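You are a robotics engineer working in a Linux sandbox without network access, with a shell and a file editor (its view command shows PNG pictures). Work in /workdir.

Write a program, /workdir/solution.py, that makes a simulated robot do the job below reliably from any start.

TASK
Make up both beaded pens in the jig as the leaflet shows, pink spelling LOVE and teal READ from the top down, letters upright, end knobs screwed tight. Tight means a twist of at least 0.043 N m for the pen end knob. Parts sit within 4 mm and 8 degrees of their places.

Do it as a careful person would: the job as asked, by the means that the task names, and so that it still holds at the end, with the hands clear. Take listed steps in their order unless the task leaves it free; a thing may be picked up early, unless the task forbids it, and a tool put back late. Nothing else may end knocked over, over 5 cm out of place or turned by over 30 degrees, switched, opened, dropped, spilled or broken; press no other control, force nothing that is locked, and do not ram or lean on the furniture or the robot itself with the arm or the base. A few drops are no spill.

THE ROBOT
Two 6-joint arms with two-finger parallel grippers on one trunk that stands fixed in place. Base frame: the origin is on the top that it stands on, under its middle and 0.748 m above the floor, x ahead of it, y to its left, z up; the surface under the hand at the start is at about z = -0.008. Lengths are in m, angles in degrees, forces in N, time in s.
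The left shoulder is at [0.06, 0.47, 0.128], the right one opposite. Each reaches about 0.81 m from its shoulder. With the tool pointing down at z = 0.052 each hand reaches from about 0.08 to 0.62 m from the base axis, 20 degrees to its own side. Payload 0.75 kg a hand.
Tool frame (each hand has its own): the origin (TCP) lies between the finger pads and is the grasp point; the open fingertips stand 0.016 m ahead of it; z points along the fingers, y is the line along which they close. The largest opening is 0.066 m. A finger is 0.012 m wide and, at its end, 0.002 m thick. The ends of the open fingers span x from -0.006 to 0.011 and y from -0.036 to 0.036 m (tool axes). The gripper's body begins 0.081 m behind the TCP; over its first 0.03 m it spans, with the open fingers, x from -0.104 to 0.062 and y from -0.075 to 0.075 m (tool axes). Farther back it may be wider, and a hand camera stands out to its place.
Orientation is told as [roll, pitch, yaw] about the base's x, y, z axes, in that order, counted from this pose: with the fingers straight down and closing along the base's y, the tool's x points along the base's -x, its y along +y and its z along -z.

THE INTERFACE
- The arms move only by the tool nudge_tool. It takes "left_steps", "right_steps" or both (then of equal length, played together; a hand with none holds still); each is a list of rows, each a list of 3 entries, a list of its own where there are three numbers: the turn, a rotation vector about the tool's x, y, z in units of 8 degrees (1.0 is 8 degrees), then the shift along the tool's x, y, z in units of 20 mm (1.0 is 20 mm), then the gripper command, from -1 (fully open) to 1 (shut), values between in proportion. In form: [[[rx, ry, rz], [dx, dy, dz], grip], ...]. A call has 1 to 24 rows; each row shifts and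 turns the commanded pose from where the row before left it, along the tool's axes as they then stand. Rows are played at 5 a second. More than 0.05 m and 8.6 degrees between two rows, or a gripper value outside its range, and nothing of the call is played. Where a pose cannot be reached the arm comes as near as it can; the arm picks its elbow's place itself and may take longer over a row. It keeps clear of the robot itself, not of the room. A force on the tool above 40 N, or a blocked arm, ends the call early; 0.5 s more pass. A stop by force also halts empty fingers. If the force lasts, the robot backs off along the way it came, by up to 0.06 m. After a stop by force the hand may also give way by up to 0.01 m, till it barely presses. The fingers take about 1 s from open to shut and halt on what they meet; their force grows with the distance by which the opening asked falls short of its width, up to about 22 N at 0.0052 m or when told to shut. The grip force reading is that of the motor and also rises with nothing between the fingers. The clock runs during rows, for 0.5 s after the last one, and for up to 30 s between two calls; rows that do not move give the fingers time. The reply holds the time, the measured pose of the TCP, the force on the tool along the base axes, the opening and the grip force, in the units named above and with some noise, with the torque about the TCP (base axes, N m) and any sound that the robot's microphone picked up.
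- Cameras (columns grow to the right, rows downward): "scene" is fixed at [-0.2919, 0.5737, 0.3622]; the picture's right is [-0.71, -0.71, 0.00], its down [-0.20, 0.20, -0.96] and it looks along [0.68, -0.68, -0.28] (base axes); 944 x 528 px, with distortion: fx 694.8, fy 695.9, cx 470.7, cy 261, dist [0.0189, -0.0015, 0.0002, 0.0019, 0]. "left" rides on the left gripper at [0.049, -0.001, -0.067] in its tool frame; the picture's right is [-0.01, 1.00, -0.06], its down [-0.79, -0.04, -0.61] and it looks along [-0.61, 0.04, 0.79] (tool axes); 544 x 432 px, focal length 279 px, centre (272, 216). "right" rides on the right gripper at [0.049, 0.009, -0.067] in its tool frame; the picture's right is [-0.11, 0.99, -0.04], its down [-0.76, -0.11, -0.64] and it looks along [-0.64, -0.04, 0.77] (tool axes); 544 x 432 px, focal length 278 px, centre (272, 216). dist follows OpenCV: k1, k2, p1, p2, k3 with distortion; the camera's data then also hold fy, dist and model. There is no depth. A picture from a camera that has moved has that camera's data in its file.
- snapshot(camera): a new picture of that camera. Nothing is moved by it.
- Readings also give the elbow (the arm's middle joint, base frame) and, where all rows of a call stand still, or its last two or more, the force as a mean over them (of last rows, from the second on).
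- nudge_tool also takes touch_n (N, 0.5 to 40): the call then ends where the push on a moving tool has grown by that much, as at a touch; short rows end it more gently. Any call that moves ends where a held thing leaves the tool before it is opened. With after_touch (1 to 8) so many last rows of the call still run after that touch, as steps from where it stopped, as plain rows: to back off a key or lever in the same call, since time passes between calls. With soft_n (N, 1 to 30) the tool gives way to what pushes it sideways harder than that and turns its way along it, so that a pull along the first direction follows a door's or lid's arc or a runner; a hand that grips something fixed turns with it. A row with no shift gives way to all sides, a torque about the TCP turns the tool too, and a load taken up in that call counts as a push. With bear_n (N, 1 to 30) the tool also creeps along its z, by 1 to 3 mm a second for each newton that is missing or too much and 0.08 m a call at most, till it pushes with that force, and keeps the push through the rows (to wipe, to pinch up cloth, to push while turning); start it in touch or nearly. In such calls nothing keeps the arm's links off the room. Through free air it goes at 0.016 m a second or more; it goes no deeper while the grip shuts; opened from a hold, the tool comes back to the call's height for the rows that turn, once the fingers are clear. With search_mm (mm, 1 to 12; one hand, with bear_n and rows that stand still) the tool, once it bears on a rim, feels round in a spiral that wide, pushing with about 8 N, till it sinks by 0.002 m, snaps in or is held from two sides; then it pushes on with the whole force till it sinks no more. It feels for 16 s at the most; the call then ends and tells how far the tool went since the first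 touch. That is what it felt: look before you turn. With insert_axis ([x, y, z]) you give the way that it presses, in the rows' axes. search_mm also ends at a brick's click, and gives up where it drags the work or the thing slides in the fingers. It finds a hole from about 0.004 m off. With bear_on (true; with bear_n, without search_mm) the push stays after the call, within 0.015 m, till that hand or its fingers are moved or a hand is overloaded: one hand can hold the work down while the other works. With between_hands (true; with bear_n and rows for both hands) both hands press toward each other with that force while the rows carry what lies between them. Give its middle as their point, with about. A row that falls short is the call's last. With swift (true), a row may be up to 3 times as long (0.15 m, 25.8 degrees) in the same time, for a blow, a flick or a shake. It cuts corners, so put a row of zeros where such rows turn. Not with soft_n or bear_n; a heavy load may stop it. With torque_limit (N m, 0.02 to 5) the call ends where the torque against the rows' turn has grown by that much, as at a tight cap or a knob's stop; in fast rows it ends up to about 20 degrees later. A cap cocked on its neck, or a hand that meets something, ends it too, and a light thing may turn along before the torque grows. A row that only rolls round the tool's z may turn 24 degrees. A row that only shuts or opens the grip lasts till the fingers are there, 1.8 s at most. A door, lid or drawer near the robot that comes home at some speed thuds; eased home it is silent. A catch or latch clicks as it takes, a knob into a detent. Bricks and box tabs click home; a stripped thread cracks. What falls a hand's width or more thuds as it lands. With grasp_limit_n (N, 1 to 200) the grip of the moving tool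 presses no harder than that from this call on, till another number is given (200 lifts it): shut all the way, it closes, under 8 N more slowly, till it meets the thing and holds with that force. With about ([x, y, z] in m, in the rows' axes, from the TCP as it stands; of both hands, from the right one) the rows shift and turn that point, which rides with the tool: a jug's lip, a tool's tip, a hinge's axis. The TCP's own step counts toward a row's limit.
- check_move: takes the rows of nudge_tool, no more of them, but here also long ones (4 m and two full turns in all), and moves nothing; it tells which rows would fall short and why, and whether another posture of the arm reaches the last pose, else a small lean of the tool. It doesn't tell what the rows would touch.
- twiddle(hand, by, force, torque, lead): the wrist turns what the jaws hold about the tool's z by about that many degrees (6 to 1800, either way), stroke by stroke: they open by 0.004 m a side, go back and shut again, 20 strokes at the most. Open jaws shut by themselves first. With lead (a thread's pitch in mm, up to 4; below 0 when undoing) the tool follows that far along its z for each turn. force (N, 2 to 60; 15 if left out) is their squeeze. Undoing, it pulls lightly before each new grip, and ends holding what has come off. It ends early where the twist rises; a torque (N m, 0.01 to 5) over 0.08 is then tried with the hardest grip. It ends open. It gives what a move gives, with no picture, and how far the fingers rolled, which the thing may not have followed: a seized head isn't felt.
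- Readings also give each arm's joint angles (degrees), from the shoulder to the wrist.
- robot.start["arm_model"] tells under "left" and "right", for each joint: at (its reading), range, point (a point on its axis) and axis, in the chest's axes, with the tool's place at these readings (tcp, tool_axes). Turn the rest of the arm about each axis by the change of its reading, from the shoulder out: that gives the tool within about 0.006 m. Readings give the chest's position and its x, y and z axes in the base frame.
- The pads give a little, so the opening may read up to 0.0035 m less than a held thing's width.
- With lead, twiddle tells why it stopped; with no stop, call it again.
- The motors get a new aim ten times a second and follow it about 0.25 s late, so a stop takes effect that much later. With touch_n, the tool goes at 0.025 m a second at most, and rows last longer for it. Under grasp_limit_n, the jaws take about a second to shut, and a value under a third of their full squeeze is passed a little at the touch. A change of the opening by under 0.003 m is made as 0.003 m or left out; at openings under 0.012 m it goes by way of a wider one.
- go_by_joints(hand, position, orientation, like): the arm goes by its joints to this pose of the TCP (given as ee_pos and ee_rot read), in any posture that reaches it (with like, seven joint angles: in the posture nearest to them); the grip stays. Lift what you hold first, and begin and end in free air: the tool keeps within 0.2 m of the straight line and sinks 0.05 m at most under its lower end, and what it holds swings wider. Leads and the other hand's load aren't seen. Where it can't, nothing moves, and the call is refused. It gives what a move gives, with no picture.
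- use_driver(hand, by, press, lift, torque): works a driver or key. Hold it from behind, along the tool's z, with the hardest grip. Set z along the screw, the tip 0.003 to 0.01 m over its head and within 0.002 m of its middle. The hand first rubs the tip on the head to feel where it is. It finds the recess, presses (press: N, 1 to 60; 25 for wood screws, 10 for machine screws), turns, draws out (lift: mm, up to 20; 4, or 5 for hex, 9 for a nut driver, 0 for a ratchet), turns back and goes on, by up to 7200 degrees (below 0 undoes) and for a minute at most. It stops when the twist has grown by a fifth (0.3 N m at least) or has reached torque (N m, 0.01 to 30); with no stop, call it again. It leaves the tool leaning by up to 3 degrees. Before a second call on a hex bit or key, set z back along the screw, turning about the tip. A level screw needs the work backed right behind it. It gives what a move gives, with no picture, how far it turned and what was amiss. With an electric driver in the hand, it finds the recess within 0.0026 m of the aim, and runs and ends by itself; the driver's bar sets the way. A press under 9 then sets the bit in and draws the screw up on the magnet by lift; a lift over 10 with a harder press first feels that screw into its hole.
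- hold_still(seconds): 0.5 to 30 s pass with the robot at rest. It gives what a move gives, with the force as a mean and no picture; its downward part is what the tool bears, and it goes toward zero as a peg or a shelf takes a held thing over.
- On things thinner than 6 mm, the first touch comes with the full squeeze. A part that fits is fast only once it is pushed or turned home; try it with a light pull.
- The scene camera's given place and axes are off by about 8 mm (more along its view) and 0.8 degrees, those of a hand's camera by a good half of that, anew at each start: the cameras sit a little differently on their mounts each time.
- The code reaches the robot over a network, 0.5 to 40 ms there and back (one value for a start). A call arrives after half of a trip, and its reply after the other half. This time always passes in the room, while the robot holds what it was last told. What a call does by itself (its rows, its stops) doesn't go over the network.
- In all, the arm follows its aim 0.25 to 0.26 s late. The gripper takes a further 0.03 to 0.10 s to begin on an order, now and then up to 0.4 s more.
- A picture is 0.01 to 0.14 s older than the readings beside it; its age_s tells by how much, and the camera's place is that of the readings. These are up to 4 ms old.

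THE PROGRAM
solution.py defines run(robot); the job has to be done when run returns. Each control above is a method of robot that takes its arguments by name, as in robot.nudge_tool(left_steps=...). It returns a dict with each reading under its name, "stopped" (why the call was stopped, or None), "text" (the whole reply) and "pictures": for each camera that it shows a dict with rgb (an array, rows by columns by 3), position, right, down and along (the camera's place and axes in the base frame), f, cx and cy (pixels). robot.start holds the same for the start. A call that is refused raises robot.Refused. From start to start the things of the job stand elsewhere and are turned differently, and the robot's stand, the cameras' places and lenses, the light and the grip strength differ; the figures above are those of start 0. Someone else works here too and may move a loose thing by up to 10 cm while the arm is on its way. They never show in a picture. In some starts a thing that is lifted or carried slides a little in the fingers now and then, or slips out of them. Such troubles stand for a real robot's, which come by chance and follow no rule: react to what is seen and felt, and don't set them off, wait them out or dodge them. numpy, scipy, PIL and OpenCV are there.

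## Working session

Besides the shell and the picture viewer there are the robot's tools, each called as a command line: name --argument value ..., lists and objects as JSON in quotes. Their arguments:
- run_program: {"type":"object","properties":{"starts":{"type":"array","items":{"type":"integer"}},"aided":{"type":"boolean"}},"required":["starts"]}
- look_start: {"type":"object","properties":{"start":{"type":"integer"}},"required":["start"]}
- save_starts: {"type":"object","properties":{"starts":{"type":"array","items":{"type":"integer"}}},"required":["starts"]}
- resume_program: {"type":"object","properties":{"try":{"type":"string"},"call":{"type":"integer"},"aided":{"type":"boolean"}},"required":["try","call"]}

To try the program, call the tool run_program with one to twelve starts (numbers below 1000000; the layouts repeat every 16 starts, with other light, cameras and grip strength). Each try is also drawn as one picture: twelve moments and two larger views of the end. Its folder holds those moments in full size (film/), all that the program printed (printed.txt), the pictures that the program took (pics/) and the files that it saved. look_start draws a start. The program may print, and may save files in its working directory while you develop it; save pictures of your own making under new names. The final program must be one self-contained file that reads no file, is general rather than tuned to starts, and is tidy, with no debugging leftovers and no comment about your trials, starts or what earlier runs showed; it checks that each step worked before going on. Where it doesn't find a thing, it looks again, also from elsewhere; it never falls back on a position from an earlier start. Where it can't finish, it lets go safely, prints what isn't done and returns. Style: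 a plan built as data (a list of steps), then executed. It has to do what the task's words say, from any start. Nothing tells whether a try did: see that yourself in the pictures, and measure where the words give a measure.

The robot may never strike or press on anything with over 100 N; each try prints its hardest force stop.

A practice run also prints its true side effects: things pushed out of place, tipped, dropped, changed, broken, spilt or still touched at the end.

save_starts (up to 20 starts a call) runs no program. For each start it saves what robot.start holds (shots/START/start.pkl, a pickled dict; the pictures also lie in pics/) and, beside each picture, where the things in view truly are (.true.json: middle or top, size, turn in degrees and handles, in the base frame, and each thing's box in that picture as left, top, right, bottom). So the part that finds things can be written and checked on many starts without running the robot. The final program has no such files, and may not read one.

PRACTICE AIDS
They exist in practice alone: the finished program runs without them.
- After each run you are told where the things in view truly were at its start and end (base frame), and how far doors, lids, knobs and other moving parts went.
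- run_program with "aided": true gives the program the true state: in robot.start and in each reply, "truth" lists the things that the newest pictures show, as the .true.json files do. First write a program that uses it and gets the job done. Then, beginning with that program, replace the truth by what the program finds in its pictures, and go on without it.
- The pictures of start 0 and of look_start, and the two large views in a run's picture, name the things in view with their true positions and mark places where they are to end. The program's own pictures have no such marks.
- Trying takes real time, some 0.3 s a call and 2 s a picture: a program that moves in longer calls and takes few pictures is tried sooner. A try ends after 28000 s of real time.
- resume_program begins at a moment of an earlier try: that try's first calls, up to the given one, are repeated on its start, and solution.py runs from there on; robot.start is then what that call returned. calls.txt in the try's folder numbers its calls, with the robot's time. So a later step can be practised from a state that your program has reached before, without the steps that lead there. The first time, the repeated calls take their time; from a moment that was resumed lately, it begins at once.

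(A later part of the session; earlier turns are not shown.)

```bash
cd /workdir && cat src/30_vision.py src/35_parts.py src/37_rod.py
```

```text
# ---------------------------------------------------------------- pictures

# Hue (degrees), its tolerance and the least saturation of each paint, after white balance.
PAINTS = {"pink": (335, 18, 0.22), "teal": (186, 22, 0.2), "red": (355, 15, 0.38),
          "orange": (26, 10, 0.45), "yellow": (50, 12, 0.42), "green": (133, 26, 0.24),
          "blue": (217, 16, 0.33), "purple": (264, 22, 0.24), "gold": (40, 15, 0.5)}


def sample(image, pixels, how=cv2.INTER_LINEAR):
    pixels = pixels.astype(np.float32)
    if pixels.ndim == 2:
        return sample(image, pixels[None], how)[0]
    return cv2.remap(image, pixels[..., 0], pixels[..., 1], how)


class View:
    """A hand camera's picture with the posture that it was taken in."""

    def __init__(self, picture, arm):
        self.arm, self.q, self.width = arm, arm.q.copy(), arm.width
        self.focal = picture["f"]
        self.centre = np.array([picture["cx"], picture["cy"]]) - 0.5
        self.rgb = cv2.GaussianBlur(np.asarray(picture["rgb"], np.float32), (0, 0), 0.6)
        self.slopes = [cv2.Scharr(self.rgb, -1, *order) / 32 for order in ((1, 0), (0, 1))]
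        self.tints = {}

    @property
    def pose(self):
        return self.arm.pose_at(self.q) @ self.arm.mount

    def project(self, points):
        """Pixels of points given in the camera's frame."""
        return points[..., :2] / np.maximum(points[..., 2:], 2 * MM) * self.focal + self.centre

    def pixels(self, points):
        return self.project(carry(inv(self.pose), points))

    def on_level(self, pixels, z):
        """Where the rays through these pixels meet a level plane."""
        pose = self.pose
        flat = (np.asarray(pixels, float) - self.centre) / self.focal
        rays = np.concatenate([flat, np.ones_like(flat[..., :1])], -1) @ pose[:3, :3].T
        return pose[:3, 3] + rays * (z - pose[2, 3]) / np.minimum(rays[..., 2:], -1e-3)

    def covered(self, hulls, margin=2):
        """Mask of what convex bodies (corner points, camera frame) cover."""
        mask = np.zeros(self.rgb.shape[:2], np.uint8)
        for corners in hulls:
            if corners[:, 2].min() > 0:
                hull = cv2.convexHull(np.int32(np.round(self.project(corners))))
                cv2.fillConvexPoly(mask, hull, 1)
        return cv2.dilate(mask, np.ones((2 * margin + 1,) * 2, np.uint8)) > 0

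    def clear(self, hulls=(), margin=2):
        """Mask of what neither the own fingers nor these bodies (base frame) hide."""
        own = [carry(inv(self.arm.mount), hull) for hull in finger_hulls(self.width)]
        to_camera = inv(self.pose)
        mask = ~self.covered(own + [carry(to_camera, hull) for hull in hulls], margin)
        mask[:2] = mask[-2:] = mask[:, :2] = mask[:, -2:] = False
        return mask.astype(np.float32)

    def hsv(self):
        return cv2.cvtColor(self.rgb * np.float32(self.arm.balance / 255), cv2.COLOR_RGB2HSV)

    def tint(self, paint):
        """How much each pixel looks like that paint, from 0 to 1."""
        if paint not in self.tints:
            hue, saturation, value = cv2.split(self.hsv())
            if paint == "black":
                like = np.clip(1.5 - 1.5 * value / np.percentile(value, 70), 0, 1)
            elif paint in ("ink", "pit"):
                light = value if paint == "ink" else value * saturation
                ground = cv2.morphologyEx(light, cv2.MORPH_CLOSE, np.ones((15, 15)))
                like = np.clip(1.5 - 1.5 * light / (ground + 1e-3), 0, 1)
            elif paint == "white":
                like = (np.clip((0.4 - saturation) / 0.12, 0, 1)
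                        * np.clip(5 * value / np.percentile(value, 70) - 1.7, 0, 1))
            else:
                middle, tolerance, least = PAINTS[paint]
                like = (np.clip(2 - 1.5 * abs(wrap(hue - middle, 360)) / tolerance, 0, 1)
                        * np.clip(0.5 + (saturation - least) / 0.16, 0, 1) * (value > 0.1))
            self.tints[paint] = like.astype(np.float32)
        return self.tints[paint]


def patches(mask, least):
    """Pixel lists (column, row) of the connected patches of a mask."""
    count, labels, stats, _ = cv2.connectedComponentsWithStats(mask.astype(np.uint8))
    return [np.argwhere(labels == i)[:, ::-1] for i in range(1, count)
            if stats[i, cv2.CC_STAT_AREA] >= least]


# ---------------------------------------------------------------- fitting shapes to pictures

@dataclass
class Sight:
    """A shape in a picture, with the mask of where it can be seen and its paint."""
    view: View
    shape: object
    clear: np.ndarray
    paint: str = None

    def match(self, pose, reach):
        """Seeks the picture's edges within reach (pixels) across the shape's edges."""
        view = self.view
        points, tangents, outward, weight = self.shape.outline(inv(pose)[:3, 3])
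        pixels = view.project(carry(pose, points))
        seen = (weight > 0) & (sample(self.clear, pixels) > 0.99)
        if not seen.any():
            return None
        points, pixels, outward, weight = points[seen], pixels[seen], outward[seen], weight[seen]
        along = view.project(carry(pose, points + 1e-4 * tangents[seen])) - pixels
        across = unit(along[:, ::-1] * [1, -1])
        out = view.project(carry(pose, points + 1e-4 * unit(outward))) - pixels
        across *= np.where((across * out).sum(1) < 0, -1, 1)[:, None]

        offsets = np.arange(-reach - 0.5, reach + 0.6, 0.5)
        probes = pixels[:, None] + across[:, None] * offsets[:, None]
        slope = sum(sample(image, probes, cv2.INTER_CUBIC) * across[:, None, i:i + 1]
                    for i, image in enumerate(view.slopes))
        strength = norm(slope, axis=-1)
        before, here, after = strength[:, :-2], strength[:, 1:-1], strength[:, 2:]
        probes = probes[:, 1:-1]
        peak = (here > before) & (here >= after) & (sample(self.clear, probes) > 0.5)
        bend = np.minimum(before - 2 * here + after, -1e-6)
        gaps = np.where(peak, offsets[1:-1] + 0.25 * (before - after) / bend, 0)
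        score = peak * np.sqrt(here) * np.exp(-(gaps / reach) ** 2)
        if self.paint:
            tint, step = view.tint(self.paint), 1.5 * across[:, None]
            fall = sample(tint, probes - step) - sample(tint, probes + step)
            score *= np.where(outward.any(1)[:, None], np.clip(0.25 + fall, 0.05, 1), 1)
        best = np.arange(len(points)), score.argmax(1)
        trust = np.clip((here[best] * peak[best] - 2.5) / 6, 0, 1)
        return points, across, gaps[best], weight, trust


@dataclass
class Fit:
    x: np.ndarray
    spread: np.ndarray      # standard deviation of each number of x
    found: np.ndarray       # for each sight, how many edge points lie on an edge of the picture
    sought: np.ndarray      # and how many were looked for

    def share(self, sights=slice(None)):
        return np.sum(self.found[sights]) / max(np.sum(self.sought[sights]), 6)


def fit_shapes(sights, poses, guess, sigma, reaches, prior=None):
    """Finds the numbers x at which each sight's shape, at poses(x), lies on its picture.

    poses(x) lists the shapes' poses in their cameras' frames. x starts at guess and is
    held to prior within about sigma; reaches are the search widths of the rounds.
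    """
    x = np.array(guess, float)
    prior = x.copy() if prior is None else prior
    sigma = np.asarray(sigma, float)
    found, sought = np.zeros((2, len(sights)))
    for reach in reaches:
        base = np.array(poses(x))
        change = np.array([poses(x + step) for step in np.diag(1e-3 * sigma)]) - base
        normal, pull = np.eye(len(x)), (prior - x) / sigma
        for i, sight in enumerate(sights):
            matched = sight.match(base[i], reach)
            if matched is None:
                found[i] = sought[i] = 0
                continue
            points, across, gaps, weight, trust = matched
            seen = carry(base[i], points)
            lever = np.c_[across, -(across * seen[:, :2]).sum(1) / seen[:, 2]]
            lever *= 1e3 * sight.view.focal / seen[:, 2:]
            outer = lever[:, :, None] * np.c_[points, np.ones(len(points))][:, None]
            jacobian = outer.reshape(-1, 12) @ change[:, i, :3].reshape(-1, 12).T
            noise = 0.25 * reach
            firm = weight * trust / (1 + (gaps / noise) ** 2) / (1.5 * noise) ** 2
            normal += jacobian.T @ (jacobian * firm[:, None])
            pull += jacobian.T @ (firm * gaps)
            found[i], sought[i] = weight @ (trust * np.exp(-gaps ** 2)), weight.sum()
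        x += sigma * np.linalg.solve(normal, pull)
    return Fit(x, sigma * np.sqrt(np.diag(inv(normal))), found, sought)


# ---------------------------------------------------------------- recognising the parts

LETTERS = "LOVERAD"
GLYPHS = """
.#####.... ...####... .####.#### .########. .#######.. ..#####... .######...
.#####.... ..######.. .####.#### .########. .########. ..#####... .#######..
..###..... .###..###. .###...##. ..###..##. ..###.###. ...####... ..###.###.
..###..... .###..###. ..###.###. ..###..... ..###.###. ...#.###.. ..##..###.
..###..... .###..###. ..###.##.. ..#####... ..######.. ..##.###.. ..##..###.
..###..##. .###..###. ..###.##.. ..#####... ..######.. ..######.. ..##..###.
..###..##. .###..###. ...#####.. ..###..... ..###.##.. ..#######. ..##..###.
..###..##. .###..###. ...####... ..###..##. ..###.###. .##...###. ..###.###.
.########. ..######.. ...####... .########. .####.###. ####.##### .#######..
.########. ...####... ....##.... .########. .####.###. ####.##### .######...
"""


@dataclass(frozen=True)
class Kind:
    form: str
    paint: str
    letter: str = ""

    def __str__(self):
        return " ".join(filter(None, (self.paint, self.letter, self.form)))

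    @property
    def shape(self):
        return {"bead": BEAD, "knob": KNOB, "barrel": BARREL}[self.form]

    def prints(self):
        """What is not in the part's paint: square pictures, each with the frame of its face."""
        hole = cv2.circle(np.zeros((31, 31), np.float32), (15, 15), 5, 1.0, -1)
        if self.form != "bead":
            return [(hole, frame(-KNOB_HEIGHT / 2 * EZ, -EZ, EX))] * (self.form == "knob")
        glyph = [[sign == "#" for sign in row.split()[LETTERS.index(self.letter)]]
                 for row in GLYPHS.strip().splitlines()]
        letter = np.pad(np.kron(np.float32(glyph), np.ones((2, 2), np.float32)), 5)
        return ([(hole, frame(BEAD_EDGE / 2 * n, n, EX)) for n in (EZ, -EZ)]
                + [(letter, frame(BEAD_EDGE / 2 * n, n, np.cross(EZ, n)))
                   for n in (EX, EY, -EX, -EY)])


def sketch(view, kind, pose):
    """How a part would look: the corner of its window, its silhouette and its print there."""
    seen = inv(view.pose) @ pose
    pixels = view.project(carry(seen, kind.shape.corners))
    border = 3 + int(0.1 * np.ptp(pixels, axis=0).min())
    corner = np.floor(pixels.min(0)).astype(int) - border
    size = np.minimum(np.ceil(pixels.max(0)).astype(int) + border + 1 - corner, 500)
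    body = np.zeros(size[::-1], np.uint8)
    cv2.fillConvexPoly(body, cv2.convexHull(np.int32(16 * (pixels - corner))), 255, cv2.LINE_AA, 4)
    ink = np.zeros(size[::-1], np.float32)
    square = rectangle((-0.5, -0.5), (0.5, 0.5))
    for picture, face in kind.prints():
        face = seen @ face
        if unit(face[:3, 2]) @ unit(face[:3, 3]) < -0.15:
            quad = view.project(carry(face, BEAD_EDGE * np.c_[square, np.zeros(4)])) - corner
            warp = cv2.getPerspectiveTransform(
                np.float32((square * [1, -1] + 0.5) * len(picture) - 0.5), np.float32(quad))
            ink += cv2.warpPerspective(picture, warp, tuple(size))
    return corner, np.float32(body / 255), cv2.GaussianBlur(ink, (0, 0), 0.8)


def window(image, corner, size):
    return cv2.warpAffine(image, np.c_[np.eye(2), -corner], tuple(size), flags=cv2.INTER_NEAREST)


def correlation(seen, shown, expected, region):
    """Correlation of a pattern with what a picture shows of its region, for every shift."""
    def total(picture, pattern):
        return cv2.matchTemplate(shown * picture, region * pattern, cv2.TM_CCORR)

    area = np.maximum(total(1, 1), 1)
    mean_seen, mean_expected = total(seen, 1) / area, total(1, expected) / area
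    together = total(seen, expected) / area - mean_seen * mean_expected
    spread = (np.maximum(total(seen ** 2, 1) / area - mean_seen ** 2, 0.015)
              * np.maximum(total(1, expected ** 2) / area - mean_expected ** 2, 0.025))
    return together / np.sqrt(spread) * np.minimum(1, 2 * area / (region.sum() + 1))


def likeness(view, kind, pose, clear, reach=0):
    """How well the picture agrees with a part shifted by up to reach pixels, and that shift."""
    corner, body, ink = sketch(view, kind, pose)
    images = clear, view.tint(kind.paint), view.tint("ink" if kind.paint == "white" else "pit")
    shown, paint, marks = (window(image, corner - reach, np.add(body.shape[::-1], 2 * reach))
                           for image in images)
    rim = 5 + 2 * (min(body.shape) // 14)
    scores = []
    if kind.paint != "white":
        scores.append(correlation(paint, shown, body - 0.6 * ink,
                                  cv2.dilate(body, np.ones((rim, rim)))))
    if kind.form == "bead":
        scores.append(correlation(marks, shown, ink, cv2.erode(body, np.ones((3, 3)))))
    _, best, _, place = cv2.minMaxLoc(np.mean(scores, 0))
    return best, np.array(place) - reach


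def match_part(view, kind, poses, clear, within, level=True):
    """The best of some poses of a part, each moved by up to a distance, and its likeness.

    A part is moved on its level, or else at its distance from the camera.
    """
    camera, results = view.pose, []
    for pose in poses:
        seen = carry(inv(camera), pose[:3, 3])
        if seen[2] < 0.03 or abs(seen[:2]).max() > 1.2 * seen[2]:
            continue
        score, step = likeness(view, kind, pose, clear, int(within * view.focal / seen[2]) + 1)
        moved = pose.copy()
        moved[:3, 3] = (view.on_level(view.project(seen) + step, pose[2, 3]) if level else
                        carry(camera, seen + np.r_[step * seen[2] / view.focal, 0]))
        results.append((score, moved))
    return max(results, key=lambda result: result[0], default=(0.0, poses[0]))


def fit_pose(sights, pose, sigma, axes=np.eye(4), reaches=(4, 3, 2, 2), prior=None):
    """Sets shapes that share a pose onto their edges, starting from that pose.

    sigma tells how far it may shift (mm) from prior along these axes and turn (degrees).
    """
    cameras = [inv(sight.view.pose) for sight in sights]
    pivot = frame(pose[:3, 3], axes[:3, 2], axes[:3, 0])
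    rest = inv(pivot) @ pose
    offset = np.zeros(3) if prior is None else carry(inv(pivot), prior[:3, 3])
    fit = fit_shapes(sights, lambda x: [camera @ pivot @ screw(x) @ rest for camera in cameras],
                     np.zeros(6), np.repeat([MM, DEG], 3) * sigma, reaches, np.r_[offset, 0, 0, 0])
    return pivot @ screw(fit.x) @ rest, fit


def sight_of(view, kind, clear):
    return Sight(view, kind.shape, clear, None if kind.paint == "white" else kind.paint)


def lying(kind, place, heading, tilt, level, size):
    """The pose of a part that rests on a level with its axis tilted toward a heading."""
    pose = turn("z", heading) @ turn("y", tilt) @ turn("z", 90 * DEG) @ scaled(size)
    return shift([*place[:2], level - carry(pose, kind.shape.corners)[:, 2].min()]) @ pose


def tilt_of(pose):
    return angle_between(pose[:3, 2], EZ)


def on_side(pose):
    return 45 * DEG < tilt_of(pose) < 135 * DEG


def ways_to_lie(kind, place, level, size, tilts=(0, 90, 180), step=15):
    for tilt in tilts:
        for heading in range(0, 360 if tilt == 90 else 90 if kind.form == "bead" else 1, step):
            yield lying(kind, place, heading * DEG, tilt * DEG, level, size)


def fitting_colours(view, kind, pose, clear):
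    """From 0 to 1: whether a part's plain surface shows its paint, with bare table round it."""
    corner, body, ink = sketch(view, kind, pose)

    def share(paint, region):
        region = region * window(clear, corner, body.shape[::-1]) > 0.8
        return (window(view.tint(paint), corner, body.shape[::-1])[region].sum() + 2) / (region.sum() + 2)

    return (min(1, share(kind.paint, cv2.erode(body - ink, np.ones((2, 2)))) / 0.6)
            * min(1, 0.7 + 0.5 * share("white", 1 - cv2.dilate(body, np.ones((5, 5))))))


def judge(view, kind, poses, clear, within):
    """The best of some poses of a part on the table, with a mark from 0 to 1."""
    score, pose = match_part(view, kind, poses, clear, within)
    return score and score * fitting_colours(view, kind, pose, clear), pose


def glimpses(view, kind, clear, level, size, tilts):
    """Likeness and rough pose of what may be parts of a kind in a view of the table."""
    mask = np.uint8(view.tint("ink" if kind.paint == "white" else kind.paint) * clear > 0.45)
    mask = cv2.morphologyEx(mask, cv2.MORPH_CLOSE, np.ones((5, 5), np.uint8))
    for patch in patches(mask, 10):
        points = view.on_level(patch, level + 8 * MM)
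        middle = points.mean(0)
        breadth = np.sqrt(len(patch)) * carry(inv(view.pose), middle)[2] / view.focal
        if not (-0.02 < middle[0] < 0.64 and abs(middle[1]) < 0.66
                and norm(middle - view.pose[:3, 3]) < 0.42
                and breadth > (3 if kind.paint == "white" else 8) * MM):
            continue
        if kind.form == "barrel":
            along = np.linalg.svd(points - middle, full_matrices=False)[2][0]
            poses = [lying(kind, middle, heading_of(along), 90 * DEG, level + 10 * MM, size)]
        elif breadth < 30 * MM:
            poses = list(ways_to_lie(kind, middle, level, size, tilts, 30))
        else:
            continue
        score, pose = judge(view, kind, poses, clear, 7 * MM)
        if score > 0.45:
            yield score, pose


def showing(scenes, kind, pose):
    """The scenes that have a good view of a part at this pose."""
    return [(view, clear) for view, clear in scenes
            if sample(clear, view.pixels(carry(pose, kind.shape.corners))).mean() > 0.7
            and norm(pose[:3, 3] - view.pose[:3, 3]) < 0.42]


def sightings(scenes, kind, level, size, tilts=(0,)):
    """Marks and poses, best first, of what looks like a kind of part in all views that show it.

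    Each scene is a view with the mask of where the table is seen in it.
    """
    guesses = [guess for view, clear in scenes
               for guess in glimpses(view, kind, clear, level, size, tilts)]
    results = []
    for _, pose in sorted(guesses, key=lambda guess: -guess[0]):
        if all(norm(pose[:3, 3] - other[:3, 3]) > 12 * MM for _, other in results):
            marks = [judge(view, kind, [pose], clear, 3 * MM)[0]
                     for view, clear in showing(scenes, kind, pose)]
            results.append((np.mean(marks) if marks else 0.4, pose))
    return sorted(results, key=lambda result: -result[0])


# ---------------------------------------------------------------- a pen's bright rod

def rod_evidence(view, clear, ends, axes, length):
    """How clearly a view shows the outline of the last stretch of each of some rods.

    The rods are given by their ends and their axes, whose length is the size of the set.
    """
    eye = view.pose[:3, 3]
    domes = ends - ROD_RADIUS * axes
    side = unit(np.cross(axes, domes - eye))[:, None]
    up = unit(np.cross(domes - eye, side[:, 0]))[:, None]
    stem = domes[:, None] - np.linspace(0, length, 14)[:, None] * axes[:, None]
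    arc = np.linspace(-70, 70, 6)[:, None] * DEG
    stretches = (stem, side), (stem, -side), (domes[:, None], np.cos(arc) * up + np.sin(arc) * side)

    def edge(pixels, outward):
        across, down = (sample(slope, pixels) for slope in view.slopes)
        normal = norm(across * outward[..., :1] + down * outward[..., 1:], axis=-1)
        strength = np.maximum(1.5 * normal - 0.5 * np.hypot(*norm([across, down], axis=-1)), 0)
        return strength / (strength + 7) * sample(clear, pixels)

    marks = []
    for middles, outward in stretches:
        rim = view.pixels(middles + ROD_RADIUS * norm(axes[0]) * outward)
        outward = unit(rim - view.pixels(middles))
        marks.append(np.mean(edge(rim, outward) - 0.5 * edge(rim + 2.5 * outward, outward), 1))
    return (np.sum(marks, 0) + np.min(marks, 0)) / 4


def find_rod_end(scenes, pen, length, within):
    """Where the rod ends of a pen that has about this pose, and how clearly it is seen there."""
    pivot, guess = carry(pen, np.outer([-25 * MM, ROD_END], EZ))
    for reach, step in ((within, 0.5 * MM), (np.full(3, 0.5 * MM), 0.1 * MM)):
        grid = np.meshgrid(*(np.arange(-far, far + step / 2, step) for far in reach))
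        ends = guess + np.stack(grid, -1).reshape(-1, 3)
        marks = np.mean([rod_evidence(view, clear, ends, norm(pen[:3, 2]) * unit(ends - pivot), length)
                         for view, clear in scenes], 0)
        guess = ends[marks.argmax()]
    return guess, marks.max()
```

```bash
cd /workdir && cat src/40_arm.py src/50_calib.py
```

```text
# ---------------------------------------------------------------- one arm

# A joint follows its command only once that leads or trails it by about this much.
PLAY = DEG * np.array([[-0.16, -0.9, -0.38, -0.05, -0.18, -0.15],
                       [0.16, 0.4, 0.38, 0.05, 0.1, 0.15]])
# How large the errors of an arm may be: of its joints, its foot's place and its camera's seat.
ERROR_SIGMA = np.r_[DEG * np.array([0.9, 0.5, 0.4, 3, 2, 3]),
                    MM * np.array([4, 4, 1.5]), DEG * np.array([0.25, 0.25, 0.1]),
                    MM * np.array([0.4, 0.4, 0.8]), DEG * np.array([0.15, 0.2, 0.1])]
FULL_OPENING = 0.066
# Balls (x, y, z, radius in the tool frame) that cover the hand, and one finger when shut.
HAND_BALLS = MM * np.array([[51, 0, -73, 16], [-90, 0, -115, 32], [-45, 0, -120, 22],
                            *([0, y, -88, 24] for y in (-61, -30, 0, 30, 61)),
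                            [0, 0, -120, 30], [0, 0, -155, 38], [0, 0, -200, 42]])
FINGER_BALLS = MM * np.array([[1, 1, 14, 3], [6, 1, 14, 3], [-1, 2.5, 8, 4.5], [6, 2.5, 8, 4.5],
                              [-2, 5, 0, 6.5], [6, 5, 0, 6.5], [1, 7, -12, 13], [0, 12, -28, 18],
                              [0, 16, -50, 27]])
GAZE = np.array([-0.37, 0, 0.93])      # where the camera sees past the fingers, tool frame


def camera_pose(picture):
    return frame(np.array(picture["position"]), np.array(picture["along"]),
                 np.array(picture["right"]))


class Arm:
    """Moves one arm and knows, once calibrated, where its tool and camera truly are."""

    def __init__(self, robot, hand):
        self.robot, self.hand = robot, hand
        self.errors = np.zeros(len(ERROR_SIGMA))
        self.lead = np.zeros(6)
        self.balance = np.ones(3)
        self.load = np.zeros((0, 4))
        self.note(robot.start)
        self.opening = self.width
        self.told_mount = inv(forward(hand, self.q)) @ camera_pose(self.picture())
        self.mount = self.told_mount

    def picture(self):
        return self.robot.snapshot(camera=self.hand)["pictures"][self.hand]

    def note(self, reply):
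        def reading(name):
            return np.array(reply[f"{self.hand}_{name}"])

        roll, pitch, yaw = DEG * reading("ee_rot")
        told = (shift(reading("ee_pos")) @ turn("z", yaw) @ turn("y", pitch) @ turn("x", roll)
                @ turn("y", np.pi))
        self.q = inverse(self.hand, told)
        self.width = float(reading("gripper_width"))
        self.force = reading("ft_force")
        self.reply = reply

    def look(self):
        picture = self.picture()
        self.q = inverse(self.hand, camera_pose(picture) @ inv(self.told_mount))
        return View(picture, self)

    def pose_at(self, q, errors=None):
        offsets, foot, seat = np.split(self.errors if errors is None else errors, 3)
        return self.footing(foot) @ forward(self.hand, q + offsets) @ screw(seat)

    def footing(self, error):
        return shift(shoulder(self.hand)) @ screw(error) @ shift(-shoulder(self.hand))

    @property
    def pose(self):
        return self.pose_at(self.q)

    def joints_for(self, pose):
        offsets, foot, seat = np.split(self.errors, 3)
        return inverse(self.hand, inv(self.footing(foot)) @ pose @ inv(screw(seat))) - offsets

    def reaches(self, pose):
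        return joint_room(self.joints_for(pose)) > 0

    def balls(self, q, opening=None):
        """Middles (..., count, 3) and radii of balls that cover the arm and its load."""
        upper, elbow, wrist, tcp = links(self.hand, q + self.errors[:6])
        finger = FINGER_BALLS + [0, (opening or max(self.opening, self.width)) / 2, 0, 0]
        balls = np.vstack([HAND_BALLS, finger, finger * [1, -1, 1, 1], self.load])
        parts = np.linspace(0.2, 1, 5)
        middles = [tcp[..., :3, :3] @ balls[:, :3].T + tcp[..., :3, 3:]]
        middles += [a[..., :3, 3:] * (1 - parts) + b[..., :3, 3:] * parts
                    for a, b in ((wrist, elbow), (elbow, upper))]
        middles = np.swapaxes(np.concatenate(middles, -1), -1, -2)
        return carry(self.footing(self.errors[6:12]), middles), np.r_[balls[:, 3], [0.05] * 10]

    def aimed_at(self, target, distance, heading, lean, roll=0.0):
        """The tool pose from which the camera sees a point clear of the fingers."""
        pose = hand_pose(np.zeros(3), heading, lean) @ turn("z", roll)
        return shift(target - carry(pose, self.mount[:3, 3] + distance * GAZE)) @ pose

    def bearing(self, point):
        return heading_of(point - shoulder(self.hand))

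    def send(self, rows, **options):
        """Plays rows of (turn, shift)."""
        grip = float(np.clip(1 - 2 * self.opening / FULL_OPENING, -1, 1))
        steps = [[(row[:3] / (8 * DEG)).tolist(), (row[3:] / 0.02).tolist(), grip] for row in rows]
        for first in range(0, len(steps), 24):
            options[f"{self.hand}_steps"] = steps[first:first + 24]
            self.note(self.robot.nudge_tool(**options))
            if self.reply["stopped"]:
                self.lead = np.zeros(6)
                raise Trouble(self.reply["stopped"])

    def follow(self, path, stride=0.035, rest=2, **options):
        """Goes through joint postures, leading each joint by its play."""
        aims, at, lead = [self.q + self.lead], self.q, self.lead
        for q in path:
            lead = np.where(abs(q - at) < 0.02 * DEG, lead, np.where(q > at, PLAY[1], PLAY[0]))
            probe = forward(self.hand, np.linspace(aims[-1], q + lead, 9))
            moves = np.array([pose_error(b, a) for a, b in zip(probe, probe[1:])])
            count = max(8 * norm(moves[:, :3], axis=1).max() / stride,
                        8 * norm(moves[:, 3:], axis=1).max() / (7.5 * DEG),
                        abs(q - at).max() / (10 * DEG))
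            aims += list(np.linspace(aims[-1], q + lead, int(count) + 2)[1:])
            at = q
        poses = forward(self.hand, np.array(aims))
        rows = [np.r_[rotvec(step), step[:3, 3]] for step in inv(poses[:-1]) @ poses[1:]]
        self.lead = lead
        self.send(rows + [np.zeros(6)] * rest, **options)

    def line_to(self, goal):
        """Joint postures along the straight way to a pose."""
        start = self.pose
        error = pose_error(goal, start)
        count = int(max(norm(error[:3]) / 0.015, norm(error[3:]) / (6 * DEG))) + 1
        path = []
        for part in np.arange(1, count + 1) / count:
            pose = screw(np.r_[0, 0, 0, part * error[3:]]) @ start
            pose[:3, 3] = start[:3, 3] + part * error[:3]
            path.append(self.joints_for(pose))
        return path

    def slide(self, goal, stride=0.016, **options):
        self.follow(self.line_to(goal), stride, **options)

    def correct(self, goal, slack, **options):
        """One small move toward a pose that spares the joints with much play from reversing.

        slack tells how much each of the six errors (base axes, at the fingertips) matters.
        """
        pose = self.pose @ shift(TIPS)
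        error = pose_error(goal @ shift(TIPS), pose) / slack
        jacobian = np.array([pose_error(self.pose_at(self.q + step) @ shift(TIPS), pose)
                             for step in 1e-4 * np.eye(6)]).T / 1e-4 / slack[:, None]
        choices = []
        for frozen in itertools.product((0, 1), repeat=3):
            stiff = np.diag(0.7 / DEG + 1e5 * np.r_[frozen, 0, 0, 0])
            move = np.linalg.solve(jacobian.T @ jacobian + stiff ** 2, jacobian.T @ error)
            reverses = (move * self.lead <= 0) & (abs(move) > 0.02 * DEG)
            doubt = norm(jacobian, axis=0) * 0.15 * (PLAY[1] - PLAY[0]) * reverses
            choices.append((norm(jacobian @ move - error) ** 2 + doubt @ doubt, move))
        move = min(choices, key=lambda choice: choice[0])[1]
        self.follow([self.q + move], 0.008, **options)

    def settle(self, goal, across=0.5 * MM, height=1.5 * MM, rounds=8):
        """Creeps to a pose till the fingertips are within the tolerances; gives the last view."""
        slack = np.r_[across, across, height, np.full(3, 1.0 * DEG)]
        for _ in range(rounds):
            view = self.look()
            error = pose_error(goal @ shift(TIPS), self.pose @ shift(TIPS))
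            if norm(error[:2]) < across and abs(error[2]) < height and norm(error[3:]) < 1.5 * DEG:
                return view
            self.correct(goal, slack)
        return self.look()

    def grip(self, opening, **options):
        self.opening = opening
        self.send([np.zeros(6)] * 2, **options)


# ---------------------------------------------------------------- calibration

def fit_mount(arm, views):
    """Finds where the camera truly sits, and its colour cast, from the fingers in its views."""
    whole = np.ones(views[0].rgb.shape[:2], np.float32)
    sights = [Sight(view, FINGERS[side], whole, "black") for view in views for side in FINGERS]

    def poses(x):
        tool = inv(arm.told_mount @ screw(x))
        return [tool @ shift(side * view.width / 2 * EY) for view in views for side in FINGERS]

    sigma = np.r_[4 * MM, 4 * MM, 6 * MM, np.full(3, 0.35 * DEG)]
    fits = [fit_shapes(sights, poses, np.r_[0, down, 0, 0, 0, 0], sigma,
                       (24, 24, 16, 16, 10, 10, 6, 6, 4, 3, 2, 2), np.zeros(6))
            for down in (0, -5 * MM, 5 * MM)]
    fit = max(fits, key=Fit.share)
    arm.mount = arm.told_mount @ screw(fit.x)
    grey = np.mean([np.median(view.rgb[cv2.erode(1 - view.clear(), np.ones((15, 15))) > 0], 0)
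                    for view in views], 0)
    arm.balance = grey.mean() / grey
    return fit.share()


def jig_pose(numbers):
    """Pose of the jig, size included, from x, y, z, heading and size."""
    return shift(numbers[:3]) @ turn("z", numbers[3]) @ scaled(numbers[4])


JIG_PARTS = [(PLATE_SHAPE, None, np.eye(4))] + [
    part for paint, y in SOCKET_Y.items()
    for part in ((LABEL, paint, shift([LABEL_X, y, 0])), (SOCKET, "gold", shift(y * EY)))]


def jig_sights(view, jig):
    sockets = [carry(jig @ shift(y * EY), SOCKET_HULL) for y in SOCKET_Y.values()]
    free, behind = view.clear(), view.clear(sockets)
    return [Sight(view, shape, free if shape is SOCKET else behind, paint)
            for shape, paint, _ in JIG_PARTS]


def label_pairs(view):
    """Guesses of the jig from pink and teal patches that lie as its two labels do."""
    places = {}
    for paint in SOCKET_Y:
        mask = np.uint8((view.tint(paint) > 0.5) & (view.clear() > 0))
        mask = cv2.morphologyEx(mask, cv2.MORPH_CLOSE, np.ones((5, 5), np.uint8))
        boxes = [cv2.minAreaRect(np.float32(view.on_level(patch, PLATE[1, 2])[:, :2]))
                 for patch in patches(mask, 40)]
        places[paint] = [np.array(middle) for middle, size, _ in boxes
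                         if 0.03 < max(size) < 0.062 and 0.007 < min(size) < 0.026]
    for pink, teal in itertools.product(places["pink"], places["teal"]):
        size = norm(pink - teal) / (2 * SOCKET_Y["pink"])
        if 0.75 < size < 1.3:
            numbers = np.r_[(pink + teal) / 2, 0, wrap(heading_of(pink - teal) - 90 * DEG), size]
            numbers[:3] = carry(jig_pose(numbers), -LABEL_X * EX)
            yield jig_pose(numbers)


def spot_jig(view, expected=None):
    """The best match of the jig in one picture: its share of edges and its seeming pose."""
    best = (0.0, None)
    to_camera = inv(view.pose)
    for jig in [*label_pairs(view), *([] if expected is None else [expected])]:
        fit = fit_shapes(jig_sights(view, jig),
                         lambda x: [to_camera @ jig @ screw(x) @ at for _, _, at in JIG_PARTS],
                         np.zeros(6), np.r_[np.full(3, 0.01), np.full(3, 5 * DEG)],
                         (8, 8, 6, 6, 4, 4, 3, 2, 2))
        share = min(fit.share(), 1.3 * fit.share([2]), 1.3 * fit.share([4]))
        if share > best[0]:
            best = (share, jig @ screw(fit.x))
    return best


def fit_arms(spotted):
    """Calibrates the arms on views of the jig, given with its seeming poses; gives its numbers."""
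    arms = list(dict.fromkeys(view.arm for view, _ in spotted))
    marks = np.vstack([PLATE_HULL[1::2]] + [[0, y, SOCKET_TOP] for y in SOCKET_Y.values()])
    pixels = [view.project(carry(seeming, marks)) for view, seeming in spotted]
    first = spotted[0][0].pose @ spotted[0][1]
    prior = np.r_[first[:2, 3], 0, heading_of(first[:, 0]), 1, np.tile(0 * ERROR_SIGMA, len(arms))]
    sigma = np.r_[0.05, 0.05, 0.02, 0.3, 0.06, np.tile(ERROR_SIGMA, len(arms))]

    def jigs(x):
        errors = dict(zip(arms, x[5:].reshape(len(arms), -1)))
        return [inv(view.arm.pose_at(view.q, errors[view.arm]) @ view.arm.mount) @ jig_pose(x)
                for view, _ in spotted]

    def misfit(change):
        gaps = [view.project(carry(jig, marks)) - seen
                for (view, _), jig, seen in zip(spotted, jigs(prior + sigma * change), pixels)]
        return np.r_[np.ravel(gaps), change]

    rough = least_squares(misfit, np.zeros(len(prior)), loss="soft_l1", f_scale=2, ftol=1e-4).x
    guess = prior + sigma * rough
    for arm, errors in zip(arms, guess[5:].reshape(len(arms), -1)):
        arm.errors = errors
    fit = fit_shapes([sight for view, _ in spotted for sight in jig_sights(view, jig_pose(guess))],
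                     lambda x: [jig @ at for jig in jigs(x) for _, _, at in JIG_PARTS],
                     guess, sigma, (4, 3, 2, 2), prior)
    for arm, errors in zip(arms, fit.x[5:].reshape(len(arms), -1)):
        arm.errors = errors
    return fit
```

```bash
cd /workdir && cat src/60_bench.py src/65_table.py
```

```text
# ---------------------------------------------------------------- the bench

SURVEY = [(0.1, 0.22), (0.24, 0.1), (0.38, 0.13), (0.4, 0.33), (0.26, 0.3), (0.22, 0.44)]
REST_JOINTS = DEG * np.array([-12, -38, 112, 0, 100, 0])
CLUTTER = 0.032        # nothing loose on the table is higher than this
FRONT = 0.46           # the leaflets stand beyond this, or beyond a part that lies there
BERTH = 0.015          # the room that a free move keeps


def spread_out(postures, count):
    """Indices of so many postures that differ the most, in the order of a short tour."""
    apart = norm((postures[:, None] - postures) * [3, 2, 2, 1, 1.5, 0.7], axis=-1)
    chosen = [0]
    while len(chosen) < min(count, len(postures)):
        chosen.append(int(apart[chosen].min(0).argmax()))
    tour = [chosen.pop(0)]
    while chosen:
        tour.append(chosen.pop(int(apart[tour[-1], chosen].argmin())))
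    return tour


def gap_between(moving, fixed):
    """The least distance between two sets of balls, for each posture of the first."""
    distances = norm(moving[0][..., None, :] - fixed[0], axis=-1)
    return (distances - moving[1][:, None] - fixed[1]).min((-2, -1))


class Bench:
    """Both arms and the fixed things round them; moves the arms clear of all that."""

    def __init__(self, robot):
        self.robot = robot
        self.arms = [Arm(robot, hand) for hand in SIDE]
        self.jig, self.level, self.size = None, 0.0, 1.0
        self.open_places = [np.zeros(3)]
        self.tops = dict.fromkeys(SOCKET_Y, SOCKET_TOP)

    def other(self, arm):
        return self.arms[1 - self.arms.index(arm)]

    def socket(self, paint, height=0.0):
        """A point on a socket's axis, at a nominal height above the table."""
        return carry(self.jig, np.array([0, SOCKET_Y[paint], height]))

    def room(self, arm, q, floor=CLUTTER, things=None, opening=None, astride=None):
        """The least distance of the arm in these postures from table, leaflet, jig and robot.

        things are further balls to keep off; astride names a pen that is between the fingers.
        """
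        middles, radii = arm.balls(q, opening)
        x, y, z = np.moveaxis(middles, -1, 0)
        front = np.max([place[0] + 0.035 - 0.4 * abs(y - place[1]) for place in self.open_places], 0)
        gaps = [z - self.level - floor, np.hypot(x, y) - np.where(z < 0.14, 0.07, 0.03),
                np.maximum(0.92 * (np.maximum(front, FRONT) + 0.4 * z - x), z - 0.26)]
        if self.jig is not None:
            local = carry(inv(self.jig), middles)
            gaps.append(self.size * norm(local - np.clip(local, *PLATE), axis=-1))
            for paint, top in self.tops.items():
                aside = norm(local[..., :2] - [0, SOCKET_Y[paint]], axis=-1)
                for radius, height in ((SOCKET_RADIUS, SOCKET_TOP), (10 * MM, top * (paint != astride))):
                    gaps.append(self.size * np.hypot(np.maximum(aside - radius, 0),
                                                     np.maximum(local[..., 2] - height, 0)))
        others = filter(None, (things, self.other(arm).balls(REST_JOINTS)))
        return np.min([(np.min(gaps, 0) - radii).min(-1)]
                      + [gap_between((middles, radii), balls) for balls in others], 0)

    def can_be(self, arm, pose, berth=BERTH, **limits):
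        return arm.reaches(pose) and self.room(arm, arm.joints_for(pose), **limits) > berth

    def leg(self, arm, start, end):
        """Postures from one to another, closer together where room is short, and the least room."""
        path = np.linspace(start, end, 3 + int(abs(end - start).max() / (1.5 * DEG)))
        room = self.room(arm, path)
        strides = norm(np.diff(arm.balls(path)[0], axis=0), axis=-1).max(1)
        rows = np.r_[0, np.cumsum(strides / np.clip(0.8 * room[1:], 0.005, 0.04))]
        at = np.interp(np.linspace(0, rows[-1], int(rows[-1]) + 2)[1:], rows,
                       np.linspace(0, 1, len(path)))
        return list(start + np.outer(at, end - start)), room.min()

    def route(self, arm, goal):
        """The quickest of some ways to a posture that come no nearer to things than they must."""
        def ways_out(q):
            pose = arm.pose_at(q)
            raised = [q - DEG * np.array([0, up, -up / 2, 0, 0, 0]) for up in (8, 18, 32)]
            raised += [arm.joints_for(shift(up * EZ) @ pose @ shift(-back * EZ))
                       for up, back in ((0.05, 0), (0.13, 0), (0, 0.06), (0.08, 0.08))]
            return [q] + [high for high in raised if joint_room(high) > min(joint_room(q), 0) - 3 * DEG]

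        firsts = [(q, self.leg(arm, arm.q, q)) for q in ways_out(arm.q)]
        lasts = [(q, self.leg(arm, q, goal)) for q in ways_out(goal)]
        needed = min(8 * MM, self.room(arm, np.array([arm.q, goal])).min() - 1 * MM)
        for over in ([], [np.r_[q[0], REST_JOINTS[1:3], q[3:]] for q in (arm.q, goal)]):
            ways = []
            for (out, first), (back, last) in itertools.product(firsts, lasts):
                stops = [out, *over, back]
                legs = [first, *(self.leg(arm, a, b) for a, b in zip(stops, stops[1:])), last]
                if min(room for _, room in legs) > needed:
                    ways.append([q for path, _ in legs for q in path])
                    if min(room for _, room in legs) > BERTH:
                        break
            if ways:
                return min(ways, key=len)
        raise Trouble(f"no clear way for the {arm.hand} arm")

    def go(self, arm, pose, opening=None):
        """Takes an arm to a pose, with its fingers as narrow as may be; the other one makes way."""
        self.rest(self.other(arm))
        if opening and opening < arm.opening:
            arm.grip(opening)
        arm.follow(self.route(arm, arm.joints_for(pose)))
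        if opening and opening > arm.opening:
            arm.grip(opening)

    def rest(self, arm):
        if abs(arm.q - REST_JOINTS).max() > 4 * DEG:
            arm.follow(self.route(arm, REST_JOINTS))

    def sweep(self, arm, aside=(0, 0)):
        """Views of the arm's half of the table, taken as they are asked for."""
        for x, y in np.add(SURVEY, aside):
            for lean in (0, 15, 30):
                pose = hand_pose([x, y * SIDE[arm.hand], 0.22], 0, lean * DEG)
                if self.can_be(arm, pose, opening=FULL_OPENING):
                    self.go(arm, pose, FULL_OPENING)
                    yield arm.look()
                    break

    def set_camera(self, arm):
        for view in self.sweep(arm):
            arm.grip(0.03)
            narrow = arm.look()
            arm.grip(FULL_OPENING)
            if fit_mount(arm, [view, narrow]) > 0.75:
                return
        raise Trouble(f"the {arm.hand} camera does not show its fingers")

    def circle_jig(self, arm, middle):
        """Views of the jig from very different postures."""
        for distances in ((0.19, 0.25), (0.3, 0.36)):
            poses = [arm.aimed_at(middle, distance, arm.bearing(middle) + aside * DEG, lean * DEG,
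                                  roll * DEG)
                     for distance in distances for aside in (0, -45, 45)
                     for lean in (20, 0, -15, 38) for roll in (0, -60, 60, -110, 110)]
            poses = [pose for pose in poses if self.can_be(arm, pose, 0.035)]
            if len(poses) > 5:
                break
        views = []
        for i in spread_out(np.array([arm.joints_for(pose) for pose in poses]), 11) if poses else ():
            self.go(arm, poses[i])
            views.append(arm.look())
        return views

    def calibrate(self):
        """Finds the jig and sets both arms by it; gives the views of the table taken on the way."""
        def spotted(views):
            matches = [(view, *spot_jig(view, self.jig)) for view in views]
            return [(view, inv(view.pose) @ jig)
                    for view, share, jig in sorted(matches, key=lambda m: -m[1]) if share > 0.5]

        for arm in self.arms:
            self.set_camera(arm)
        for aside in ((0, 0), (0.04, 0.07), (-0.03, -0.08)):
            survey = [view for arm in self.arms[::-1] for view in self.sweep(arm, aside)]
            seen = spotted(survey)
            if seen:
                break
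        else:
            raise Trouble("the jig was not found")
        self.jig = seen[0][0].pose @ seen[0][1]
        views = [view for view, _ in seen]
        for arm in self.arms:
            views += self.circle_jig(arm, self.jig[:3, 3] + 0.02 * EZ)
        for _ in range(2):
            seen = spotted(views)
            fit = fit_arms(seen)
            self.jig, self.level, self.size = jig_pose(fit.x), fit.x[2], fit.x[4]
        if len(seen) < 6 or fit.share() < 0.5:
            raise Trouble("the views of the jig do not agree")
        DBG("calib", [sum(v.arm is a for v, _ in seen) for a in self.arms], fit.share(), fit.x[:5], fit.spread[:5] * 1000)
        return survey


# ---------------------------------------------------------------- the loose parts

@dataclass(eq=False)
class Part:
    kind: Kind
    pose: np.ndarray
    mark: float

    @property
    def place(self):
        return self.pose[:3, 3]

    def balls(self, pose=None):
        """Middles and radii of balls that cover the part."""
        pen = [(z, 7 if abs(z) < 40 else 3) for z in range(-48, 105, 10)]
        heights, radii = MM * np.array(pen if self.kind.form == "barrel" else [(0, 10.5)]).T
        return carry(self.pose if pose is None else pose, np.outer(heights, EZ)), radii

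    def gap(self, point):
        middles, radii = self.balls()
        return (norm(middles[:, :2] - point[:2], axis=1) - radii).min()


class Table:
    """Keeps track of the parts that are still to be used."""

    def __init__(self, bench, kinds):
        self.bench, self.kinds = bench, list(kinds)
        self.overview, self.parts, self.doubtful = [], [], []

    def scene(self, view):
        """A view with the mask of where the jig and its pens leave the table in sight."""
        jig, tops = self.bench.jig, self.bench.tops
        hulls = [carry(jig, PLATE_HULL)]
        for paint, y in SOCKET_Y.items():
            pen = prism_corners(polygon(14 * MM, 6), SOCKET_TOP, tops[paint])
            hulls += [carry(jig @ shift(y * EY), hull) for hull in (SOCKET_HULL, pen)]
        return view, view.clear(hulls)

    def survey(self, views, tilts=(0,)):
        """Lists what looks like the parts; the surest kinds claim their places first."""
        self.overview = scenes = [self.scene(view) for view in views]
        self.parts, self.doubtful = [], []
        for kind in sorted(dict.fromkeys(self.kinds), key=lambda k: (k.paint == "white", k.form == "knob")):
            wanted = self.kinds.count(kind)
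            for mark, pose in sightings(scenes, kind, self.bench.level, self.bench.size, tilts):
                if mark > 0.35 and all(part.gap(pose[:3, 3]) > 3 * MM for part in self.parts):
                    part = Part(kind, pose, mark)
                    if kind.form == "barrel":
                        self.measure(part, scenes)
                    (self.parts if wanted > 0 else self.doubtful).append(part)
                    wanted -= 1

    def measure(self, part, scenes):
        """Sets a part's pose by its edges in some views; gives the share of them that is found."""
        sights = [sight_of(view, part.kind, clear) for view, clear in scenes]
        if part.kind.form != "barrel":
            sigma = [4, 4, 0.5, 0.1, 0.1, 10 if part.kind.form == "bead" or on_side(part.pose) else 0.1]
            part.pose, fit = fit_pose(sights, part.pose, sigma, reaches=(5, 4, 3, 3, 2, 2))
            return fit.share()
        part.pose, fit = fit_pose(sights, part.pose, [5, 5, 5, 1, 6, 0.1], part.pose, (8, 6, 4, 3, 2, 2))
        part.pose = max((part.pose, part.pose @ turn("y", np.pi)),
                        key=lambda pen: find_rod_end(scenes, pen, 0.06, np.full(3, 2 * MM))[1])
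        return fit.share()

    def things(self, but=None):
        balls = [part.balls() for part in self.parts if part is not but]
        return [np.concatenate(column) for column in zip(*balls)] if balls else None

    def look_at(self, place, count=2):
        """Scenes of a place from different sides, taken by the nearer arm that can."""
        bench = self.bench
        for arm in sorted(bench.arms, key=lambda arm: norm(place - shoulder(arm.hand))):
            poses = [arm.aimed_at(place, distance, heading, lean * DEG)
                     for distance in (0.17, 0.21) for lean in (20, 35, 5)
                     for heading in arm.bearing(place) + DEG * np.array([0, -35, 35, -70, 70])]
            poses = [pose for pose in poses if bench.can_be(arm, pose, opening=0.05)]
            if len(poses) < count:
                continue
            rays = [pose[:3, :3] @ GAZE for pose in poses]
            second = np.argmax([min(angle_between(rays[0], ray), 20 * DEG) for ray in rays])
            scenes = []
            for pose in (poses[0], poses[second])[:count]:
                bench.go(arm, pose, 0.05)
                scenes.append(self.scene(arm.look()))
            return scenes
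        return []

    def confirm(self, kind, place):
        """The part of a kind that close views show at or near a place, or None."""
        level, size = self.bench.level, self.bench.size
        scenes = self.look_at(place)
        found = sightings(scenes, kind, level, size, (0, 90))
        for mark, pose in sorted(found, key=lambda found: norm(found[1][:3, 3] - place)):
            part = Part(kind, pose, mark)
            if mark < 0.5 or self.measure(part, scenes) < 0.45:
                continue
            part.mark = np.mean([judge(view, kind, [part.pose], clear, MM)[0]
                                 for view, clear in showing(scenes, kind, part.pose)] or [0])
            rivals = [judge(scenes[0][0], rival, list(ways_to_lie(rival, part.place, level, size, (0, 90), 30)),
                            scenes[0][1], 3 * MM)[0]
                      for rival in set(self.kinds) if kind.form == "knob" and rival.paint in ("yellow", "orange")]
            DBG("confirm", kind, part.place, mark, part.mark, rivals)
            if part.mark > 0.62 and max(rivals, default=0) < 0.65:
                return part
        return None

    def find(self, kind):
        """Looks where a part was last seen, and if need be over the whole table."""
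        for aside in (None, (0, 0), (0.04, 0.07), (-0.04, -0.08)):
            if aside:
                self.survey([view for arm in self.bench.arms for view in self.bench.sweep(arm, aside)], (0, 90))
            for guess in sorted((part for part in self.parts + self.doubtful if part.kind == kind),
                                key=lambda part: 3 * max(part.place[0] - 0.5, 0) - part.mark)[:5]:
                part = self.confirm(kind, guess.place)
                (self.parts if guess in self.parts else self.doubtful).remove(guess)
                if part:
                    self.parts = [other for other in self.parts if other.gap(part.place) > 0] + [part]
                    self.bench.open_places.append(part.place.copy())
                    return part
        raise Trouble(f"the {kind} was not found")

    def bare(self, spot, scenes):
        """Whether these views show nothing but table round a spot."""
        grid = spot + np.c_[np.mgrid[-32:33:1.5, -32:33:1.5].reshape(2, -1).T * MM, np.zeros(44 ** 2)]
        busy = []
        for view, clear in scenes:
            pixels = view.pixels(grid)
            if sample(clear, pixels).mean() > 0.9:
                slope = norm([sample(image, pixels) for image in view.slopes], axis=(0, 2))
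                busy.append(np.mean(slope > 0.08 * np.median(sample(view.rgb, pixels))))
        DBG("bare", spot, busy)
        return min(busy, default=1) < 0.004

    def free_spots(self):
        """Places to put a part down, those that both arms reach first."""
        bench = self.bench
        spots = [np.array([x, y, bench.level]) for x in np.arange(0.16, 0.41, 0.04)
                 for y in np.arange(-0.32, 0.33, 0.04)]
        for spot in sorted(spots, key=lambda spot: norm(spot - [0.2, bench.jig[1, 3] / 4, 0])):
            local = carry(inv(bench.jig), spot)
            if (norm(local - np.clip(local, *PLATE)) > 0.06
                    and all(part.gap(spot) > 0.035 for part in self.parts) and self.bare(spot, self.overview)):
                yield spot
```

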